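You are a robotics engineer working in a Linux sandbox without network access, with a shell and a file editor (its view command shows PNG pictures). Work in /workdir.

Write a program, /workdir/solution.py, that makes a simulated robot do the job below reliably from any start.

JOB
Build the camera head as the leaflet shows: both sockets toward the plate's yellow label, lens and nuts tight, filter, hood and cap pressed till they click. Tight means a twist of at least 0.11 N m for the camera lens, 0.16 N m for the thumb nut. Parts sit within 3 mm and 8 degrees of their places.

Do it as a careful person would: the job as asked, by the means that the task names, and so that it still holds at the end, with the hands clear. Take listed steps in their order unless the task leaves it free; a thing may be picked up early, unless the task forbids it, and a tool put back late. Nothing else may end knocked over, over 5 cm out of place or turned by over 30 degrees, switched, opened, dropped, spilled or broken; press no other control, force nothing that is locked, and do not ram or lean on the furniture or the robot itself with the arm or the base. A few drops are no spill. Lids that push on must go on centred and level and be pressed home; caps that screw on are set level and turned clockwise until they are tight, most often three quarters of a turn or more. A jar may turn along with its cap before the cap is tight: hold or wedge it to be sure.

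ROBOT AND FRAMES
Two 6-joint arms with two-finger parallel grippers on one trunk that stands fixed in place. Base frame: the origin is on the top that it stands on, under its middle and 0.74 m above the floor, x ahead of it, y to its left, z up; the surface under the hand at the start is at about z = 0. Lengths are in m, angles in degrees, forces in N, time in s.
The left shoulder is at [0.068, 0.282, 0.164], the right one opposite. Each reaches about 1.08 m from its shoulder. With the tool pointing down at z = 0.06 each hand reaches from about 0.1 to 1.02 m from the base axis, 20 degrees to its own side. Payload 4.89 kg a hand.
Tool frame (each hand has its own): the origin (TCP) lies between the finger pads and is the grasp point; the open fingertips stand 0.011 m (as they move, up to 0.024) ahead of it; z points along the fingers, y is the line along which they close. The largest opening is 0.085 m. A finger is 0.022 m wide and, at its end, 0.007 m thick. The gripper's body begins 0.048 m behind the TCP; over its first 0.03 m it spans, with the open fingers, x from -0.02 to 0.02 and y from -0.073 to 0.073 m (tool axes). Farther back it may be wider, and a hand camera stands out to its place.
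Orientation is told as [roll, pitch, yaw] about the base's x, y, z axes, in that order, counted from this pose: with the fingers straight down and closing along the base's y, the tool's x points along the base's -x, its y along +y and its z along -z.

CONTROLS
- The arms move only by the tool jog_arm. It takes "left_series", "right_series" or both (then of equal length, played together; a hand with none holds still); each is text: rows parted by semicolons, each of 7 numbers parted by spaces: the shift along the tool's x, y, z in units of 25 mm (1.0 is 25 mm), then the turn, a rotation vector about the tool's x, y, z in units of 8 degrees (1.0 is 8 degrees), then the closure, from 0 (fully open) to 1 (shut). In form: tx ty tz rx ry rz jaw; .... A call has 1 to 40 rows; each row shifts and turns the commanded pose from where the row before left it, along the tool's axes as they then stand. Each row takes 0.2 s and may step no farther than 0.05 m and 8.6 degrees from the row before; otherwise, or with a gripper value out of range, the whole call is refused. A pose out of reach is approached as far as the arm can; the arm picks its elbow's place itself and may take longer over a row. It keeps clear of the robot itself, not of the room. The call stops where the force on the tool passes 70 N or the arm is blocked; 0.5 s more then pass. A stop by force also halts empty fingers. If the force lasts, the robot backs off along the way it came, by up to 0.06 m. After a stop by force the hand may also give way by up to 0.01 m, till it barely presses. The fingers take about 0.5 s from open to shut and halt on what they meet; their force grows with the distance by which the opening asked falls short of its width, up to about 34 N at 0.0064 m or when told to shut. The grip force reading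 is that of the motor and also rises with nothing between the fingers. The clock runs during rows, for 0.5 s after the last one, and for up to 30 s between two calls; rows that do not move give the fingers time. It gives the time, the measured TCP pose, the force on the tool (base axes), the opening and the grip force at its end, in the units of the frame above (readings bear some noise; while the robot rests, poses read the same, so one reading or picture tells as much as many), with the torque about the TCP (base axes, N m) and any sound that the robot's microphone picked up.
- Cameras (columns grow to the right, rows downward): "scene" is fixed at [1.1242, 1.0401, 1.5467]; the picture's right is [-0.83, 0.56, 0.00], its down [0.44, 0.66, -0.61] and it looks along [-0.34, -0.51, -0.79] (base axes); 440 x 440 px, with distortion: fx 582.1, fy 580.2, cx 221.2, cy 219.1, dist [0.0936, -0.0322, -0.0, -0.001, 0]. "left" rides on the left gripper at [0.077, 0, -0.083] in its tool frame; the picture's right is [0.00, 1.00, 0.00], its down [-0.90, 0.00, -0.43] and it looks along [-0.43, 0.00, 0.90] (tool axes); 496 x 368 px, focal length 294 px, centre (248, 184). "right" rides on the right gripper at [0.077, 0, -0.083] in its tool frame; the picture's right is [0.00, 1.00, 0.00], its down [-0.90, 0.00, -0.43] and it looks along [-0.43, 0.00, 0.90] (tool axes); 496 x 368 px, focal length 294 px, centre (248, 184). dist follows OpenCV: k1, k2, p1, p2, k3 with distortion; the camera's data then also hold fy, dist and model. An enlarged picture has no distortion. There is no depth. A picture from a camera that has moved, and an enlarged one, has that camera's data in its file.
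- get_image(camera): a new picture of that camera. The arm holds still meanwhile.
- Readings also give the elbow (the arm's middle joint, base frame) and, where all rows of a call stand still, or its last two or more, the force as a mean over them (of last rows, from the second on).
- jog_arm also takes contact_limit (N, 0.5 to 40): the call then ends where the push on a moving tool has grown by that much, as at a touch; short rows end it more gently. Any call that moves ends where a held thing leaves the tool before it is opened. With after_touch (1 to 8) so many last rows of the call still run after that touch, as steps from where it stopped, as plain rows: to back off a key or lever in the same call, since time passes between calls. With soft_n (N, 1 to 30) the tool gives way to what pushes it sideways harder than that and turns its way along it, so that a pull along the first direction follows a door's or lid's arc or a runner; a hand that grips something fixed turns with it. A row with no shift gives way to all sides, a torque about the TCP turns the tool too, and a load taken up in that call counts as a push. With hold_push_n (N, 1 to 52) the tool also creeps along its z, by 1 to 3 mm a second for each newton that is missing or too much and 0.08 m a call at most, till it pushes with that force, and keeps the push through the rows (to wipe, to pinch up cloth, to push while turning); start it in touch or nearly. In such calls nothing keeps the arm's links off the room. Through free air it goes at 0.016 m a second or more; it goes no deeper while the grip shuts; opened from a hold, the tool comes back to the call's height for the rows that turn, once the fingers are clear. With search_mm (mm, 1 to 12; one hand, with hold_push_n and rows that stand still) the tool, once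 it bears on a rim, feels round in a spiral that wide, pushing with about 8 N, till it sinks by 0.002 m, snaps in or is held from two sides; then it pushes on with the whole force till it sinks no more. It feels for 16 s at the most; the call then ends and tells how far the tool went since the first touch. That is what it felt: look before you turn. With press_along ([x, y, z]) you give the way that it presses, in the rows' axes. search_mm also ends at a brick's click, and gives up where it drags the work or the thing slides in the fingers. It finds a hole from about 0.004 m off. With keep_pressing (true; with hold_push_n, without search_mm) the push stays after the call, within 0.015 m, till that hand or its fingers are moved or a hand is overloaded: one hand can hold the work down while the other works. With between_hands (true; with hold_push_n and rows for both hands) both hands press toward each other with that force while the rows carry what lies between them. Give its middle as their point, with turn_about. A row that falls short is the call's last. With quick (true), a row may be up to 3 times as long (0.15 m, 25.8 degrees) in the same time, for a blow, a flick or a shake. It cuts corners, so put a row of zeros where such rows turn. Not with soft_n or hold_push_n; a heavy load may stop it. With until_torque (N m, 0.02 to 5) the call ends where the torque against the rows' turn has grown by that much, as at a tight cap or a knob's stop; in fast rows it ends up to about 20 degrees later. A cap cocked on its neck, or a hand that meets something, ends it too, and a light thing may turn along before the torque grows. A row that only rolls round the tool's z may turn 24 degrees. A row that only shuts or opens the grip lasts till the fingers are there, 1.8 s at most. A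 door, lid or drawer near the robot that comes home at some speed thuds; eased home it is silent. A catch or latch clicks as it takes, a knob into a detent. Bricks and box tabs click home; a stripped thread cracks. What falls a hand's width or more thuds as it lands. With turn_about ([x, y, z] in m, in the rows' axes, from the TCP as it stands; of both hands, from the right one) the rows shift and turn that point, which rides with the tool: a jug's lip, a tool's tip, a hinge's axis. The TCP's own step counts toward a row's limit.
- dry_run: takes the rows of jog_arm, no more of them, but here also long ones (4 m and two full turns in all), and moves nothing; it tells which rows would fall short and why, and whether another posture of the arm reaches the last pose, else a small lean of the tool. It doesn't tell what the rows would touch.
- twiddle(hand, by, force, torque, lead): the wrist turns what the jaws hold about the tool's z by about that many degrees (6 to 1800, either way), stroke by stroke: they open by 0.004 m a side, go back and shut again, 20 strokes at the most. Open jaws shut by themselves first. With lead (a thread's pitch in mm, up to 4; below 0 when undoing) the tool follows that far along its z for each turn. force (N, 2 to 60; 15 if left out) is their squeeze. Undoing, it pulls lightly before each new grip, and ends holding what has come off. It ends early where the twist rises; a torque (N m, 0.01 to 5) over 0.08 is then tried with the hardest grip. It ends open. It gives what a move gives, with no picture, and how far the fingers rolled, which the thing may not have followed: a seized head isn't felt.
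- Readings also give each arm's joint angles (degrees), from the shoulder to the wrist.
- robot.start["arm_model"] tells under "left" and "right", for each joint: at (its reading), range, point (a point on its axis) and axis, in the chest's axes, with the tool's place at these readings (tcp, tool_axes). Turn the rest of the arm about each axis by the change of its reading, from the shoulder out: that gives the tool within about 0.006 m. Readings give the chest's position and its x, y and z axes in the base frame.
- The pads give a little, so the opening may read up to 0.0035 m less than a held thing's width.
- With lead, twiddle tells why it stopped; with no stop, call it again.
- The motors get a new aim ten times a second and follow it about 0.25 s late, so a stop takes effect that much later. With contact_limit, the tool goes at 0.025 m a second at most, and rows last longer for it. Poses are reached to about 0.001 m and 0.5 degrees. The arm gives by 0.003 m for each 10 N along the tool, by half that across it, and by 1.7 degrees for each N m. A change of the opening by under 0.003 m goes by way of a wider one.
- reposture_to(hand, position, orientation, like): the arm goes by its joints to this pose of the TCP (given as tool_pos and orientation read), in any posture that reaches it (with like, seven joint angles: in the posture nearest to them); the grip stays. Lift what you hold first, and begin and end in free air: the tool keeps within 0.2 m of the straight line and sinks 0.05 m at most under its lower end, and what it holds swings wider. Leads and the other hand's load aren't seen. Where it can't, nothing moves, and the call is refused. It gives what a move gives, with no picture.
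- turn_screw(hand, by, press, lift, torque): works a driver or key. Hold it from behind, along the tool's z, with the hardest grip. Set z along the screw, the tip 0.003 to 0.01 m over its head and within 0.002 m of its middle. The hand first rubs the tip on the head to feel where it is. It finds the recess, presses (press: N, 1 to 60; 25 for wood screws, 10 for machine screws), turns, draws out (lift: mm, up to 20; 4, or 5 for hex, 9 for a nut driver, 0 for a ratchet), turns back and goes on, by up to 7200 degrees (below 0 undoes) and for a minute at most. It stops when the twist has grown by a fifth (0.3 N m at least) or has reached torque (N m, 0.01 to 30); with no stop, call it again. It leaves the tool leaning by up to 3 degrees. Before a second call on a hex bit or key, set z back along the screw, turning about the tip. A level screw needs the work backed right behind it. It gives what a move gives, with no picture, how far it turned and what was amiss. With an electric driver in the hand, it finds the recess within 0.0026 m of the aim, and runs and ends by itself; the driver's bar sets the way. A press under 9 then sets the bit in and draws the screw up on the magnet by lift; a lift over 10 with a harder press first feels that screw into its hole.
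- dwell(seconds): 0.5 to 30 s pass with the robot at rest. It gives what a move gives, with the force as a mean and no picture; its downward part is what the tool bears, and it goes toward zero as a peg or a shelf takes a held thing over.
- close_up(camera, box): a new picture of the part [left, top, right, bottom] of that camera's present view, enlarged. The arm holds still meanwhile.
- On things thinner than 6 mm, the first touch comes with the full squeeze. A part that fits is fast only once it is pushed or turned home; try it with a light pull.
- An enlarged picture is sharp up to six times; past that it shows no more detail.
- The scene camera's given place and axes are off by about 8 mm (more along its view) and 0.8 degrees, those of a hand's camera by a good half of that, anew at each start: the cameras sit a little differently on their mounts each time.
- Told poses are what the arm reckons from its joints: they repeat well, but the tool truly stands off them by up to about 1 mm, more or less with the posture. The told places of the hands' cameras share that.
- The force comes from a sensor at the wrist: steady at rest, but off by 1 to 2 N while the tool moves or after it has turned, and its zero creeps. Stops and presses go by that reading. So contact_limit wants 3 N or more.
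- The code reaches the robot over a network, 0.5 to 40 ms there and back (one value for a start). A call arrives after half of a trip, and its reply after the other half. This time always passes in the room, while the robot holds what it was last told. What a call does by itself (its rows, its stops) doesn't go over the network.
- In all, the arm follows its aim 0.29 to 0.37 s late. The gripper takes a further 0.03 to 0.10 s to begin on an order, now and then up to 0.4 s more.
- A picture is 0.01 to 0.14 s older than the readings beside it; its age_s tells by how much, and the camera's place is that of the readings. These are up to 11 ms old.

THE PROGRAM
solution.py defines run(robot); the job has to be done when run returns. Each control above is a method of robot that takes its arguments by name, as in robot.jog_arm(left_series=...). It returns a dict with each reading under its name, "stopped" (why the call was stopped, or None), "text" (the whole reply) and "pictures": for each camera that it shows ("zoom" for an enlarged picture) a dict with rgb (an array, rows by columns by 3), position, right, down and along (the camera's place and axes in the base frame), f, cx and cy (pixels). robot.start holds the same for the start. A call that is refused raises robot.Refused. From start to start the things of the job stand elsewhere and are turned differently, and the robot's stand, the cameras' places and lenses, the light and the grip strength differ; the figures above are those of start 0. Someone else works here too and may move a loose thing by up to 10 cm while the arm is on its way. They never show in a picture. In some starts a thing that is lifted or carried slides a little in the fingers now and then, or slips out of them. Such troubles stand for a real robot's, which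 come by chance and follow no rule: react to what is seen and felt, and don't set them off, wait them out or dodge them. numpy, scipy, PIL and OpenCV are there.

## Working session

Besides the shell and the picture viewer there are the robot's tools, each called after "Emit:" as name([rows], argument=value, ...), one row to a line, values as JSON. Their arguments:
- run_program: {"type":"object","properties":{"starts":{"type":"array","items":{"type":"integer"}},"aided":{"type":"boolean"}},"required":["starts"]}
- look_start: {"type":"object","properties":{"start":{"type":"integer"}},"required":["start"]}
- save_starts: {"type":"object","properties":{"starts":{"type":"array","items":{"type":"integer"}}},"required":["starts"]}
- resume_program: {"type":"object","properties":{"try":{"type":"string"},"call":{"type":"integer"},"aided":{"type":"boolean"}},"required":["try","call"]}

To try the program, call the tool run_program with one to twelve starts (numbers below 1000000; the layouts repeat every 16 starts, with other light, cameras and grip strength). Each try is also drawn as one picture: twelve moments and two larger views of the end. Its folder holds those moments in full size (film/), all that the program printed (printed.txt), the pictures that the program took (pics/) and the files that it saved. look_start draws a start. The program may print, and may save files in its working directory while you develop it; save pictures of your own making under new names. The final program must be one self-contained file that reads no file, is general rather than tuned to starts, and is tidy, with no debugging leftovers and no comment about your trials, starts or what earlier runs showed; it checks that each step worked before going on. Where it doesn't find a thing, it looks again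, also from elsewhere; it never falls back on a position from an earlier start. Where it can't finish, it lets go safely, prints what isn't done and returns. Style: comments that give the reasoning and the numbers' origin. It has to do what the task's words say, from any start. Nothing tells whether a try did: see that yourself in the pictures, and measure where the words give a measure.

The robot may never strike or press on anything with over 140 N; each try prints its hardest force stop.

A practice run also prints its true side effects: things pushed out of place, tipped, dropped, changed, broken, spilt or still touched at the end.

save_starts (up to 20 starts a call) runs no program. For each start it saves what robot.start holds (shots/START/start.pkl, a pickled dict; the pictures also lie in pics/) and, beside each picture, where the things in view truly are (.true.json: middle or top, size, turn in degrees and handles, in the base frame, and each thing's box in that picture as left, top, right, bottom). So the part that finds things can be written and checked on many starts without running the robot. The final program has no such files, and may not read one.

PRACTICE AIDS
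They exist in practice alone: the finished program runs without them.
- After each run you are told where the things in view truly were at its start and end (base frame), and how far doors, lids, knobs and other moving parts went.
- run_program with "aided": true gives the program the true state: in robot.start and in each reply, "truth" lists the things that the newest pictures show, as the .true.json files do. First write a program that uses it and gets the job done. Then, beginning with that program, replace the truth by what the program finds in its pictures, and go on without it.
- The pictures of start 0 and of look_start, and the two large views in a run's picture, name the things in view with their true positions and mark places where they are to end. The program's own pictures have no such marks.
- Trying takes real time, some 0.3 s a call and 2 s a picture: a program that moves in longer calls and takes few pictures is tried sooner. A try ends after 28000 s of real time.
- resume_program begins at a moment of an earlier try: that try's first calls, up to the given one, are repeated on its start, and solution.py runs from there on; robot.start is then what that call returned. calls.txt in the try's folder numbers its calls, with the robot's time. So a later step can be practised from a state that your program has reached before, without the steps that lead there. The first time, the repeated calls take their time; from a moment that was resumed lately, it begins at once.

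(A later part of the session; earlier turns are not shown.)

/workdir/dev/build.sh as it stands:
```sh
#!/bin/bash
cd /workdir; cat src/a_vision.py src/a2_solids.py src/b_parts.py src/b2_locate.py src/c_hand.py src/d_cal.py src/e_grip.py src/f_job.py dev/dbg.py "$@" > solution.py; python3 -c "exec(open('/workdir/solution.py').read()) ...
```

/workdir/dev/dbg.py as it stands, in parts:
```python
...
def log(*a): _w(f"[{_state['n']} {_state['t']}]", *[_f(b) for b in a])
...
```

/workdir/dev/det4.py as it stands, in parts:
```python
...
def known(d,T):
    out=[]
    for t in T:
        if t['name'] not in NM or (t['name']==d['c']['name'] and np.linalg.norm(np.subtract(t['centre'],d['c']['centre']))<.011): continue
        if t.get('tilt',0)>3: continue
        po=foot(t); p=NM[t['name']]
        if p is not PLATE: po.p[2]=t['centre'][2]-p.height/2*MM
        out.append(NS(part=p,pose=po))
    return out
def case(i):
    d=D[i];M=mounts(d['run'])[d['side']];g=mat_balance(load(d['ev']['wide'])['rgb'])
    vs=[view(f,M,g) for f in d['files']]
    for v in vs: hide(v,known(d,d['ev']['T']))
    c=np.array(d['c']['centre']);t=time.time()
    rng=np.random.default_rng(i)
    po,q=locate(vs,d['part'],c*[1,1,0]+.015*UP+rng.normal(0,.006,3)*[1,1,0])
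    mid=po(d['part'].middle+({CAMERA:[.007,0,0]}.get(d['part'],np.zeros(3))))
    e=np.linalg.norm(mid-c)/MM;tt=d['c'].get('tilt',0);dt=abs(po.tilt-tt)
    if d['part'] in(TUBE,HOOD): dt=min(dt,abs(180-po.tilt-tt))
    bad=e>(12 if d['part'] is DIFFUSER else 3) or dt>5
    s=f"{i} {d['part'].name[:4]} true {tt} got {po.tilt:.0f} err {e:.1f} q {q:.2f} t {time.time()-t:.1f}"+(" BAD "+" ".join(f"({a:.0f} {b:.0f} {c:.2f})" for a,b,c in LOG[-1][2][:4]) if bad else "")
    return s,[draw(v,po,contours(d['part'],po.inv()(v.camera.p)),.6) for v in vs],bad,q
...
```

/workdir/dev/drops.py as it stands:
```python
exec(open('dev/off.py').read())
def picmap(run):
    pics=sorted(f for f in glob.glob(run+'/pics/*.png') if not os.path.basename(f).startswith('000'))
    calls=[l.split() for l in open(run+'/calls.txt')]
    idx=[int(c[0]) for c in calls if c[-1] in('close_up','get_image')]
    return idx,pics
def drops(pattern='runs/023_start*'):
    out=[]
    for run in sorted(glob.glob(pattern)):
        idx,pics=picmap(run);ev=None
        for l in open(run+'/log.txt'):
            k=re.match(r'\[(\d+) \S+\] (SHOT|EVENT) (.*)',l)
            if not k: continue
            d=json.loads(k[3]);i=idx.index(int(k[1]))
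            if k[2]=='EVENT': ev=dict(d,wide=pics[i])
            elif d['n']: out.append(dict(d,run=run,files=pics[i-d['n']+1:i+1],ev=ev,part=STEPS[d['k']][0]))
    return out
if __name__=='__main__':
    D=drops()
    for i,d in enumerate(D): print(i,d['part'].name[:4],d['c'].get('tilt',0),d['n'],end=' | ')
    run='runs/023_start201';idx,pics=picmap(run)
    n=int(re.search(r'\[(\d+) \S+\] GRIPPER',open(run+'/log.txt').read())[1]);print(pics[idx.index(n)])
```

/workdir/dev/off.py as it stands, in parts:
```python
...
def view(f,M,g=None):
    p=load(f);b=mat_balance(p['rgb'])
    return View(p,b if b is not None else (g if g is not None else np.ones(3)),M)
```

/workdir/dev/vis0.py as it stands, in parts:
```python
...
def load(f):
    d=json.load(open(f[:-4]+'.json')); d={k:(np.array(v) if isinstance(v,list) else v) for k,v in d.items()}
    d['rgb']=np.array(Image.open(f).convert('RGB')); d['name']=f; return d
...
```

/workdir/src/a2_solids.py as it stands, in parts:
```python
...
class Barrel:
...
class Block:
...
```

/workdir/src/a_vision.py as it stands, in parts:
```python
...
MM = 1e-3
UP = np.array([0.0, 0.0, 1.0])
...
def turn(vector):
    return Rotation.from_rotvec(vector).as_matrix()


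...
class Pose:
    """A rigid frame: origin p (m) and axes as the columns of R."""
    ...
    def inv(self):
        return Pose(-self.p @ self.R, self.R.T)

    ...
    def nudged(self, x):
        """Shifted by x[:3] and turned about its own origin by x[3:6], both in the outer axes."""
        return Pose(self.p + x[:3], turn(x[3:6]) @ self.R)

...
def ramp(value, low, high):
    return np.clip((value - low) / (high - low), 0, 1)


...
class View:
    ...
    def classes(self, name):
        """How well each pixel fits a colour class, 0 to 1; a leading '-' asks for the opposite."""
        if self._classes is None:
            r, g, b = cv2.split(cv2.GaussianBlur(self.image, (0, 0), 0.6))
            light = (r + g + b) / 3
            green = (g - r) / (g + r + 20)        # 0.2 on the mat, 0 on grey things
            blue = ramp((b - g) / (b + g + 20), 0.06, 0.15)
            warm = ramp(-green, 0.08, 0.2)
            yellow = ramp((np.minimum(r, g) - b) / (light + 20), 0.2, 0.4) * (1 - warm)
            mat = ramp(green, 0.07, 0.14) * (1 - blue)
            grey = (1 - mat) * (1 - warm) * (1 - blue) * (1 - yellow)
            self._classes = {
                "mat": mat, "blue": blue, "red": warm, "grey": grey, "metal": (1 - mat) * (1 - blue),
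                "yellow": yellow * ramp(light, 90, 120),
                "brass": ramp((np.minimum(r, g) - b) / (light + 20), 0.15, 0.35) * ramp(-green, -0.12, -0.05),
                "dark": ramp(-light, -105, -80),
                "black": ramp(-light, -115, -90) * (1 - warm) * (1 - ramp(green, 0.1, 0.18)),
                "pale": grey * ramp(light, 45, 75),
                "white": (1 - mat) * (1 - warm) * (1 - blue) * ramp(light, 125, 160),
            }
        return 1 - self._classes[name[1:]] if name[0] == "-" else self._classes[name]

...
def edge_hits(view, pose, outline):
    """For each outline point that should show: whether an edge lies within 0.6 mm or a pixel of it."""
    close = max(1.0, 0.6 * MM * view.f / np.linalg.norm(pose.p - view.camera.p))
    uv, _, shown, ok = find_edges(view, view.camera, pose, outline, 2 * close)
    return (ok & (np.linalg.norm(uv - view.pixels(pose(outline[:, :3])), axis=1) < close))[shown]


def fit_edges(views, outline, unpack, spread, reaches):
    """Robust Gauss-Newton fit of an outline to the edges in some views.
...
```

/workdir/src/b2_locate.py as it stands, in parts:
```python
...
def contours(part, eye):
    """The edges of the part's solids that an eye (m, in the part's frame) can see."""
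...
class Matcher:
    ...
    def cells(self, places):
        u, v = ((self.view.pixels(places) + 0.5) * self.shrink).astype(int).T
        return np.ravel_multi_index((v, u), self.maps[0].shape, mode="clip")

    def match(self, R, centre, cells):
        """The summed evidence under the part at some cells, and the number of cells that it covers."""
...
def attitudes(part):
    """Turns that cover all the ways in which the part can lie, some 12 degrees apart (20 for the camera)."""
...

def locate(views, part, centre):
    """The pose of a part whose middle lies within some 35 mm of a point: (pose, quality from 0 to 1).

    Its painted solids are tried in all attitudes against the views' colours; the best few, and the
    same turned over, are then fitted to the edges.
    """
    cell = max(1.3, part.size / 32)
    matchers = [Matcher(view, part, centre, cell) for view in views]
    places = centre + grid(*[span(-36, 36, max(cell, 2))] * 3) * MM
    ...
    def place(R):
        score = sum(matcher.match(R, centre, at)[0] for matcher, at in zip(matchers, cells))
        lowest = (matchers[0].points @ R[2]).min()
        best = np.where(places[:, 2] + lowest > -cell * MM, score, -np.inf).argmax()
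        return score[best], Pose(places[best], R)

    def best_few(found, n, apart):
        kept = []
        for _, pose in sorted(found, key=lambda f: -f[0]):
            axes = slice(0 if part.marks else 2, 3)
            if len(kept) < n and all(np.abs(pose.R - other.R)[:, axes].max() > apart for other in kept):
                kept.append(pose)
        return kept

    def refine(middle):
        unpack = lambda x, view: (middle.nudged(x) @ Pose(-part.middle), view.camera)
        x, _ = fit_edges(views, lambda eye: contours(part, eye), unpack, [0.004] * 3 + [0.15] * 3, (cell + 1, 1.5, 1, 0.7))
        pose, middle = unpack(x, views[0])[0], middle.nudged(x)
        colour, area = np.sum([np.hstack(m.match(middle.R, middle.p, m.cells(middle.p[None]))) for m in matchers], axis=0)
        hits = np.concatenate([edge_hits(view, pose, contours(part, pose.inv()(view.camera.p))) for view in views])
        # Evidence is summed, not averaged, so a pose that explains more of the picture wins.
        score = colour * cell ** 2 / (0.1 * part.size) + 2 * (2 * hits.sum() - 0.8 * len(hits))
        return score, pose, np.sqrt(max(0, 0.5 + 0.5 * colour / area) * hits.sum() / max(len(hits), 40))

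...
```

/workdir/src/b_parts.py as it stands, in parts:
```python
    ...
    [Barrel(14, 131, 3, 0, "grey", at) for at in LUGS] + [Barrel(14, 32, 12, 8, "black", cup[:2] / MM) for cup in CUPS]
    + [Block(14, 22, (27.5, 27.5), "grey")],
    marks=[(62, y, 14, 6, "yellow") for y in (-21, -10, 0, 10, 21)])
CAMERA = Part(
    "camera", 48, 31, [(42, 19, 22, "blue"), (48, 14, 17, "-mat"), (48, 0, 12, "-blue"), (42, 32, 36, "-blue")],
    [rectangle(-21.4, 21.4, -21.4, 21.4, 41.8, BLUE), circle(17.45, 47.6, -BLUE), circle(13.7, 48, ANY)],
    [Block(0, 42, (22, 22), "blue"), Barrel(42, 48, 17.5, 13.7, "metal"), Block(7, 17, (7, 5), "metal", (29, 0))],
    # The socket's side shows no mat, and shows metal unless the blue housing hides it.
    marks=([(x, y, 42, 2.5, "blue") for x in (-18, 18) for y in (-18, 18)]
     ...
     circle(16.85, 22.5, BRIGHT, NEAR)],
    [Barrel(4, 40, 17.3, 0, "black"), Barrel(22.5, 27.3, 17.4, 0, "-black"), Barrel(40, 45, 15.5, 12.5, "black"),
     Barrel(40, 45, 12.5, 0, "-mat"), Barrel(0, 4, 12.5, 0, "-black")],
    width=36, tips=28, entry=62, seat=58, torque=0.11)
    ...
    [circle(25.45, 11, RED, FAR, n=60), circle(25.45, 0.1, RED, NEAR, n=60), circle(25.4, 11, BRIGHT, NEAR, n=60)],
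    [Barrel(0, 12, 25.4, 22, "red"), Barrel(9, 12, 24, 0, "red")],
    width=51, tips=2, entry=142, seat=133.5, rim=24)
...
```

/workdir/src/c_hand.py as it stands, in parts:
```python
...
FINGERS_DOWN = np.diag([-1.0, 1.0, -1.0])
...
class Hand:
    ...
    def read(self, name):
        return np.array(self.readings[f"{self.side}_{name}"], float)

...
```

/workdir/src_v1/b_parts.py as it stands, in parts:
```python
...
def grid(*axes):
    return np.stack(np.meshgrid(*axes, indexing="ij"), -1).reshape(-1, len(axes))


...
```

View /workdir/dev/m.png

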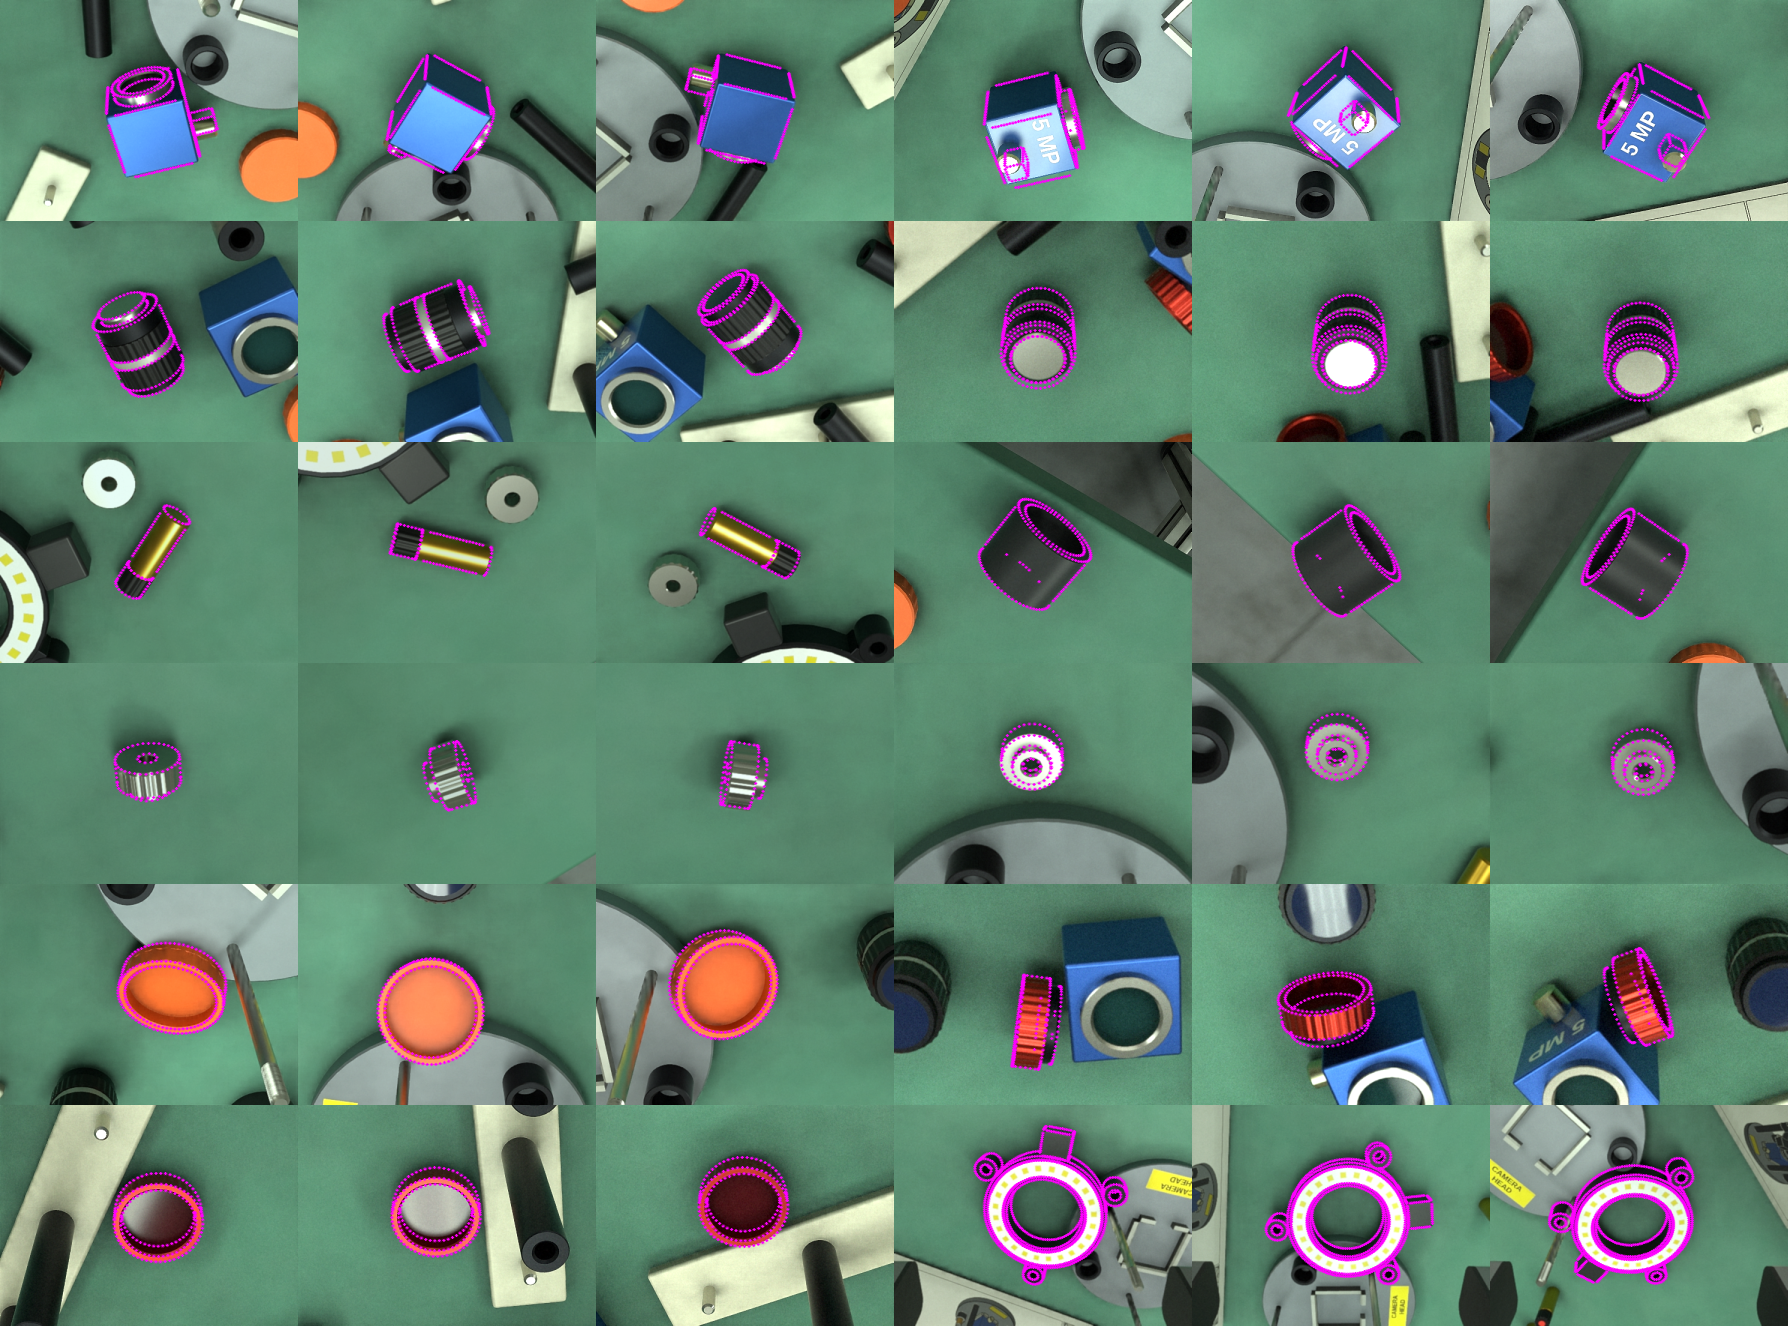

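```bash
cd /workdir && python3 - <<'E'
def sub(f,a,b):
    s=open(f).read(); assert s.count(a)==1,(f,a,s.count(a)); open(f,'w').write(s.replace(a,b))
f='src/b_parts.py'
sub(f,'''    [Barrel(4, 40, 17.3, 0, "black"), Barrel(22.5, 27.3, 17.4, 0, "-black"), Barrel(40, 45, 15.5, 12.5, "black"),
     Barrel(40, 45, 12.5, 0, "-mat"), Barrel(0, 4, 12.5, 0, "-black")],''','''    [Barrel(4, 40, 17.3, 0, "black"), Barrel(22.5, 27.3, 17.4, 0, "pale"), Barrel(40, 44.5, 15.5, 12.5, "black"),
     Barrel(40, 45, 12.5, 0, "blue"), Barrel(0, 4, 12.5, 0, "pale")],''')
E
export OMP_NUM_THREADS=1 OPENBLAS_NUM_THREADS=1; time python3 dev/det4.py
```

```text
0 diff true 0 got 0 err 11.0 q 0.63 t 1.8
3 spac true 100 got 75 err 16.3 q 0.55 t 1.9 BAD (327 75 0.55) (289 95 0.52) (281 66 0.53) (280 93 0.51)
4 cap true 0 got 176 err 1.4 q 0.67 t 3.5 BAD (1223 176 0.67) (1169 4 0.64) (1158 4 0.64) (1091 7 0.62)
11 lase true 0 got 174 err 29.9 q 0.00 t 3.4 BAD (-29 174 0.00) (-32 174 0.00) (-42 6 0.00) (-45 6 0.00)
12 lase true 116 got 100 err 31.9 q 0.66 t 3.4 BAD (447 100 0.66) (385 84 0.62) (357 114 0.60) (316 105 0.58)
19 came true 0 got 0 err 0.5 q 0.58 t 10.8
22 nut true 42 got 51 err 52.5 q 0.58 t 2.5 BAD (274 51 0.58) (225 85 0.54) (152 146 0.48) (126 96 0.48)
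25 diff true 0 got 0 err 10.4 q 0.57 t 2.1
27 lase true 90 got 89 err 3.1 q 0.79 t 3.0 BAD (726 89 0.79) (657 91 0.75) (360 93 0.60) (275 90 0.57)
28 came true 90 got 90 err 2.4 q 0.45 t 9.1
38 spac true 0 got 85 err 47.0 q 0.64 t 1.8 BAD (500 85 0.64) (463 108 0.63) (443 108 0.62) (429 72 0.62)
42 spac true 90 got 90 err 3.4 q 0.72 t 2.1 BAD (686 90 0.72) (661 90 0.71) (649 90 0.70) (639 90 0.70)
48 lase true 0 got 5 err 3.0 q 0.49 t 3.1 BAD (250 5 0.49) (244 1 0.49) (-32 26 0.39) (-127 24 0.35)
49 spac true 180 got 116 err 48.5 q 0.60 t 0.6 BAD (105 116 0.60) (61 178 0.54) (43 129 0.49) (42 1 0.51)
53 ring true 0 got 0 err 1.7 q 0.63 t 7.0
56 hood true 0 got 169 err 2.7 q 0.45 t 3.5 BAD (18 169 0.45) (1 11 0.45) (-12 12 0.44) (-116 5 0.42)
59 spac true 90 got 90 err 3.4 q 0.74 t 1.5 BAD (513 90 0.74) (511 89 0.73) (473 93 0.70) (443 91 0.70)
63 came true 90 got 90 err 10.4 q 0.65 t 11.5 BAD (1155 90 0.65) (483 98 0.53) (353 87 0.50) (326 179 0.49)
64 nut true 180 got 170 err 1.3 q 0.79 t 2.5 BAD (884 170 0.79) (829 166 0.76) (760 165 0.73) (658 17 0.72)
72 nut true 116 got 9 err 36.9 q 0.45 t 3.1 BAD (317 9 0.45) (306 41 0.46) (264 35 0.41) (226 45 0.38)
74 spac true 0 got 106 err 52.8 q 0.45 t 2.5 BAD (11 106 0.45) (-6 74 0.43) (-20 117 0.43) (-24 100 0.42)
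75 lase true 0 got 2 err 1.9 q 0.46 t 4.2
76 cap true 0 got 177 err 1.4 q 0.77 t 4.4 BAD (1563 177 0.77) (1437 3 0.70) (1243 174 0.68) (1220 4 0.65)
77 spac true 0 got 92 err 46.5 q 0.70 t 2.5 BAD (622 92 0.70) (601 91 0.69) (581 89 0.69) (559 88 0.68)
78 lens true 180 got 178 err 3.7 q 0.56 t 7.9 BAD (531 178 0.56) (224 166 0.50) (207 168 0.49) (161 163 0.48)
93 came true 90 got 89 err 1.6 q 0.62 t 10.5
94 spac true 90 got 89 err 3.4 q 0.49 t 2.7 BAD (128 89 0.49) (50 92 0.46) (22 110 0.46) (18 106 0.46)
98 spac true 0 got 9 err 45.8 q 0.14 t 2.6 BAD (-199 9 0.14) (-207 162 0.17) (-210 165 0.19) (-215 171 0.16)
bad 21 of 109
real	3m49.837s
user	7m30.756s
sys	0m1.069s
```

View /workdir/dev/m.png

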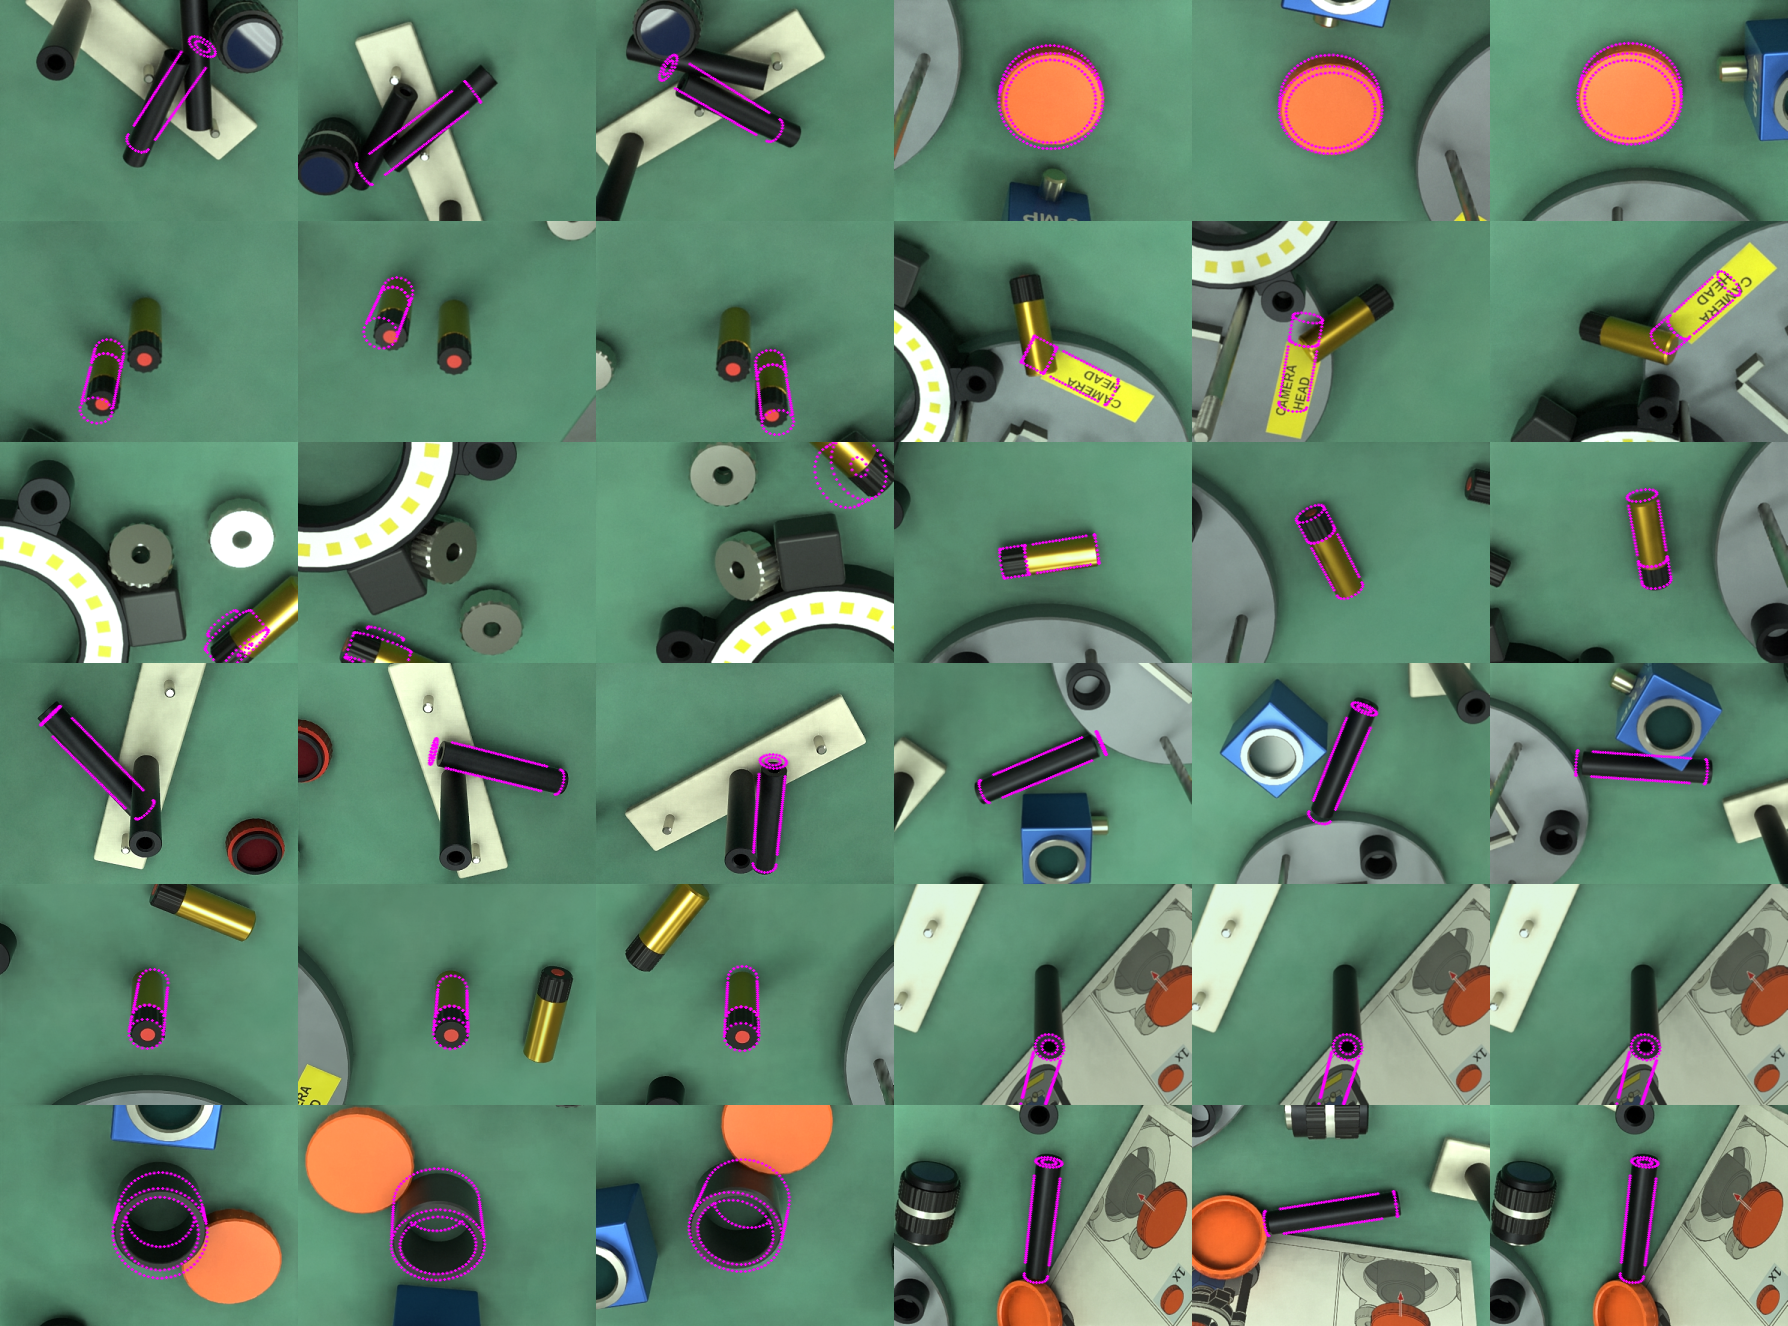

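```bash
cd /workdir && python3 - <<'E'
def sub(f,a,b):
    s=open(f).read(); assert s.count(a)==1,(f,a,s.count(a)); open(f,'w').write(s.replace(a,b))
f='src/b_parts.py'
sub(f,'''    + [Block(14, 22, (27.5, 27.5), "grey")],''','''    + [Block(14, 22, half, "white", at) for s in (-25.6, 25.6) for half, at in (((2, 23), (s, 0)), ((23, 2), (0, s)))]
    + [Block(14, 14, (9, 27), "yellow", (62, 0)), Barrel(0, 14, 80, 79, "grey")],''')
sub(f,'Block(0, 42, (22, 22), "blue")','Block(0, 41.8, (21.6, 21.6), "blue")')
sub(f,'Barrel(0, 12, 25.4, 22, "red"), Barrel(9, 12, 24, 0, "red")','Barrel(0, 11.3, 25.4, 22, "red"), Barrel(9, 11.4, 25.3, 0, "red")')
s=open(f).read()
import re
s=re.sub(r'((?:Barrel|Block)\([^"]*)"black"',r'\1"soot"',s); open(f,'w').write(s)
f='src/a_vision.py'
sub(f,'''ramp((np.minimum(r, g) - b) / (light + 20), 0.15, 0.35) * ramp(-green, -0.12, -0.05),''','''ramp((g - b) / (g + b + 20), 0.17, 0.27) * ramp(green, -0.25, -0.18),''')
sub(f,'''                "black": ramp(-light, -115, -90) * (1 - warm) * (1 - ramp(green, 0.1, 0.18)),
''','''                "black": black,
                "soot": np.maximum(black, ramp(-light, -60, -45)),      # black sides mirror the mat a little
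''')
sub(f,'''            self._classes = {''','''            black = ramp(-light, -115, -90) * (1 - warm) * (1 - ramp(green, 0.1, 0.18))
            self._classes = {''')
f='src/b2_locate.py'
s=open(f).read()
a=s.index('    def refine(middle):')
s=s[:a]+'''    def refine(middle, resting):
        def unpack(x, view=None):
            return middle.nudged(x) @ Pose(-part.middle), view and view.camera

        spread = [0.004, 0.004, 0.0005, 0.003, 0.003, 0.15] if resting else [0.004] * 3 + [0.15] * 3
        x, _ = fit_edges(views, lambda eye: contours(part, eye), unpack, spread, (1.5 * cell + 1, 2, 1.2, 0.7))
        pose, middle = unpack(x)[0], middle.nudged(x)
        colour, area = np.sum([np.hstack(m.match(middle.R, middle.p, m.cells(middle.p[None]))) for m in matchers], axis=0)
        hits = np.concatenate([edge_hits(view, pose, contours(part, pose.inv()(view.camera.p))) for view in views])
        # Evidence is summed, not averaged, so a pose that explains more of the picture wins. A free fit can
        # bend to chance edges, so it must beat one that rests flat on the mat by a margin.
        score = colour * cell ** 2 / (0.1 * part.size) + 2 * (2 * hits.sum() - 0.8 * len(hits))
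        return (score + 0.15 * abs(score) * resting, pose,
                np.sqrt(max(0, 0.5 + 0.5 * colour / area) * hits.sum() / max(len(hits), 40)))

    nudges = [turn(0.1 * step) for step in grid(*[(-1, 0, 1)] * 3)]
    guesses = best_few([place(R) for R in attitudes(part)], 8, 0.3)
    guesses = best_few([place(nudge @ pose.R) for pose in guesses for nudge in nudges], 5, 0.25)
    if not part.marks:
        guesses += [pose @ Pose(R=FINGERS_DOWN) for pose in guesses[:3]]
    results = [refine(guess, False) for guess in guesses]
    for _, pose, _ in sorted(results, key=lambda result: -result[0])[:5]:
        R = resting(part, pose.R)
        middle = pose(part.middle) * [1, 1, 0] - UP * (matchers[0].points @ R[2]).min()
        if np.linalg.norm(middle - pose(part.middle)) < 6 * MM:
            results.append(refine(Pose(middle, R), True))
    results = sorted(results, key=lambda result: -result[0])
    log("locate", part.name, [(s, p.tilt, q) for s, p, q in results])
    return results[0][1:]
'''
s=s.replace('def locate(','''def resting(part, R):
    """The nearest attitude in which the part lies flat: on an end, on its round side or on a face."""
    up = R[2]             # in the part's frame
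    flat = np.sign(up) * (np.abs(up) == np.abs(up).max()) if part is CAMERA else (
        np.sign(up) * UP if abs(up[2]) > 0.7 else up * [1, 1, 0])
    return Rotation.align_vectors([UP], [R @ flat])[0].as_matrix() @ R


def locate(''')
open(f,'w').write(s)
sub('dev/det4.py',"        if t.get('tilt',0)>3: continue\n","        if t.get('tilt',0)>3:\n            if np.linalg.norm(np.subtract(t['centre'],d['c']['centre']))<.075: d['messy']=1\n            continue\n")
sub('dev/det4.py','''+(" BAD "+''','''+(" messy" if d.get('messy') else "")+(" BAD "+''')
sub('dev/det4.py','else 3) or','else 3.5) or')
E
python3 -c "import scipy;print(scipy.__version__)"; python3 - <<'E'
import json,glob,numpy as np
L=[]
for f in sorted(glob.glob('/workdir/shots/*/pics/*scene*.true.json')):
    T=json.load(open(f)); T=T['things'] if isinstance(T,dict) else T
    L+=[(t['centre'],t['size'],t['yaw']) for t in T if 'leaf' in t['name']]
print(L[:16])
E
export OMP_NUM_THREADS=1 OPENBLAS_NUM_THREADS=1; time python3 dev/det4.py 4 76 63 28 12 72 56 48 78 64 94 42
```

```text
1.16.1
[]
4 cap true 0 got 0 err 1.3 q 0.77 t 4.8
76 cap true 0 got 0 err 1.3 q 0.84 t 5.3
63 came true 90 got 90 err 10.4 q 0.72 t 12.2 BAD (1681 90 0.72) (1680 90 0.72) (1680 90 0.72) (1396 91 0.71)
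28 came true 90 got 90 err 1.0 q 0.57 t 11.6
12 lase true 116 got 114 err 1.6 q 0.83 t 4.6
72 nut true 116 got 180 err 7.2 q 0.64 t 4.0 BAD (544 180 0.64) (516 180 0.63) (450 0 0.62) (447 151 0.63)
56 hood true 0 got 0 err 1.6 q 0.88 t 4.2
48 lase true 0 got 0 err 1.9 q 0.76 t 4.7 messy
78 lens true 180 got 180 err 1.0 q 0.73 t 8.9 messy
64 nut true 180 got 180 err 0.6 q 0.90 t 3.7
94 spac true 90 got 90 err 2.0 q 0.74 t 3.2 messy
42 spac true 90 got 90 err 0.6 q 0.87 t 2.8
bad 2 of 12
real	0m37.814s
user	1m11.404s
sys	0m0.234s
```

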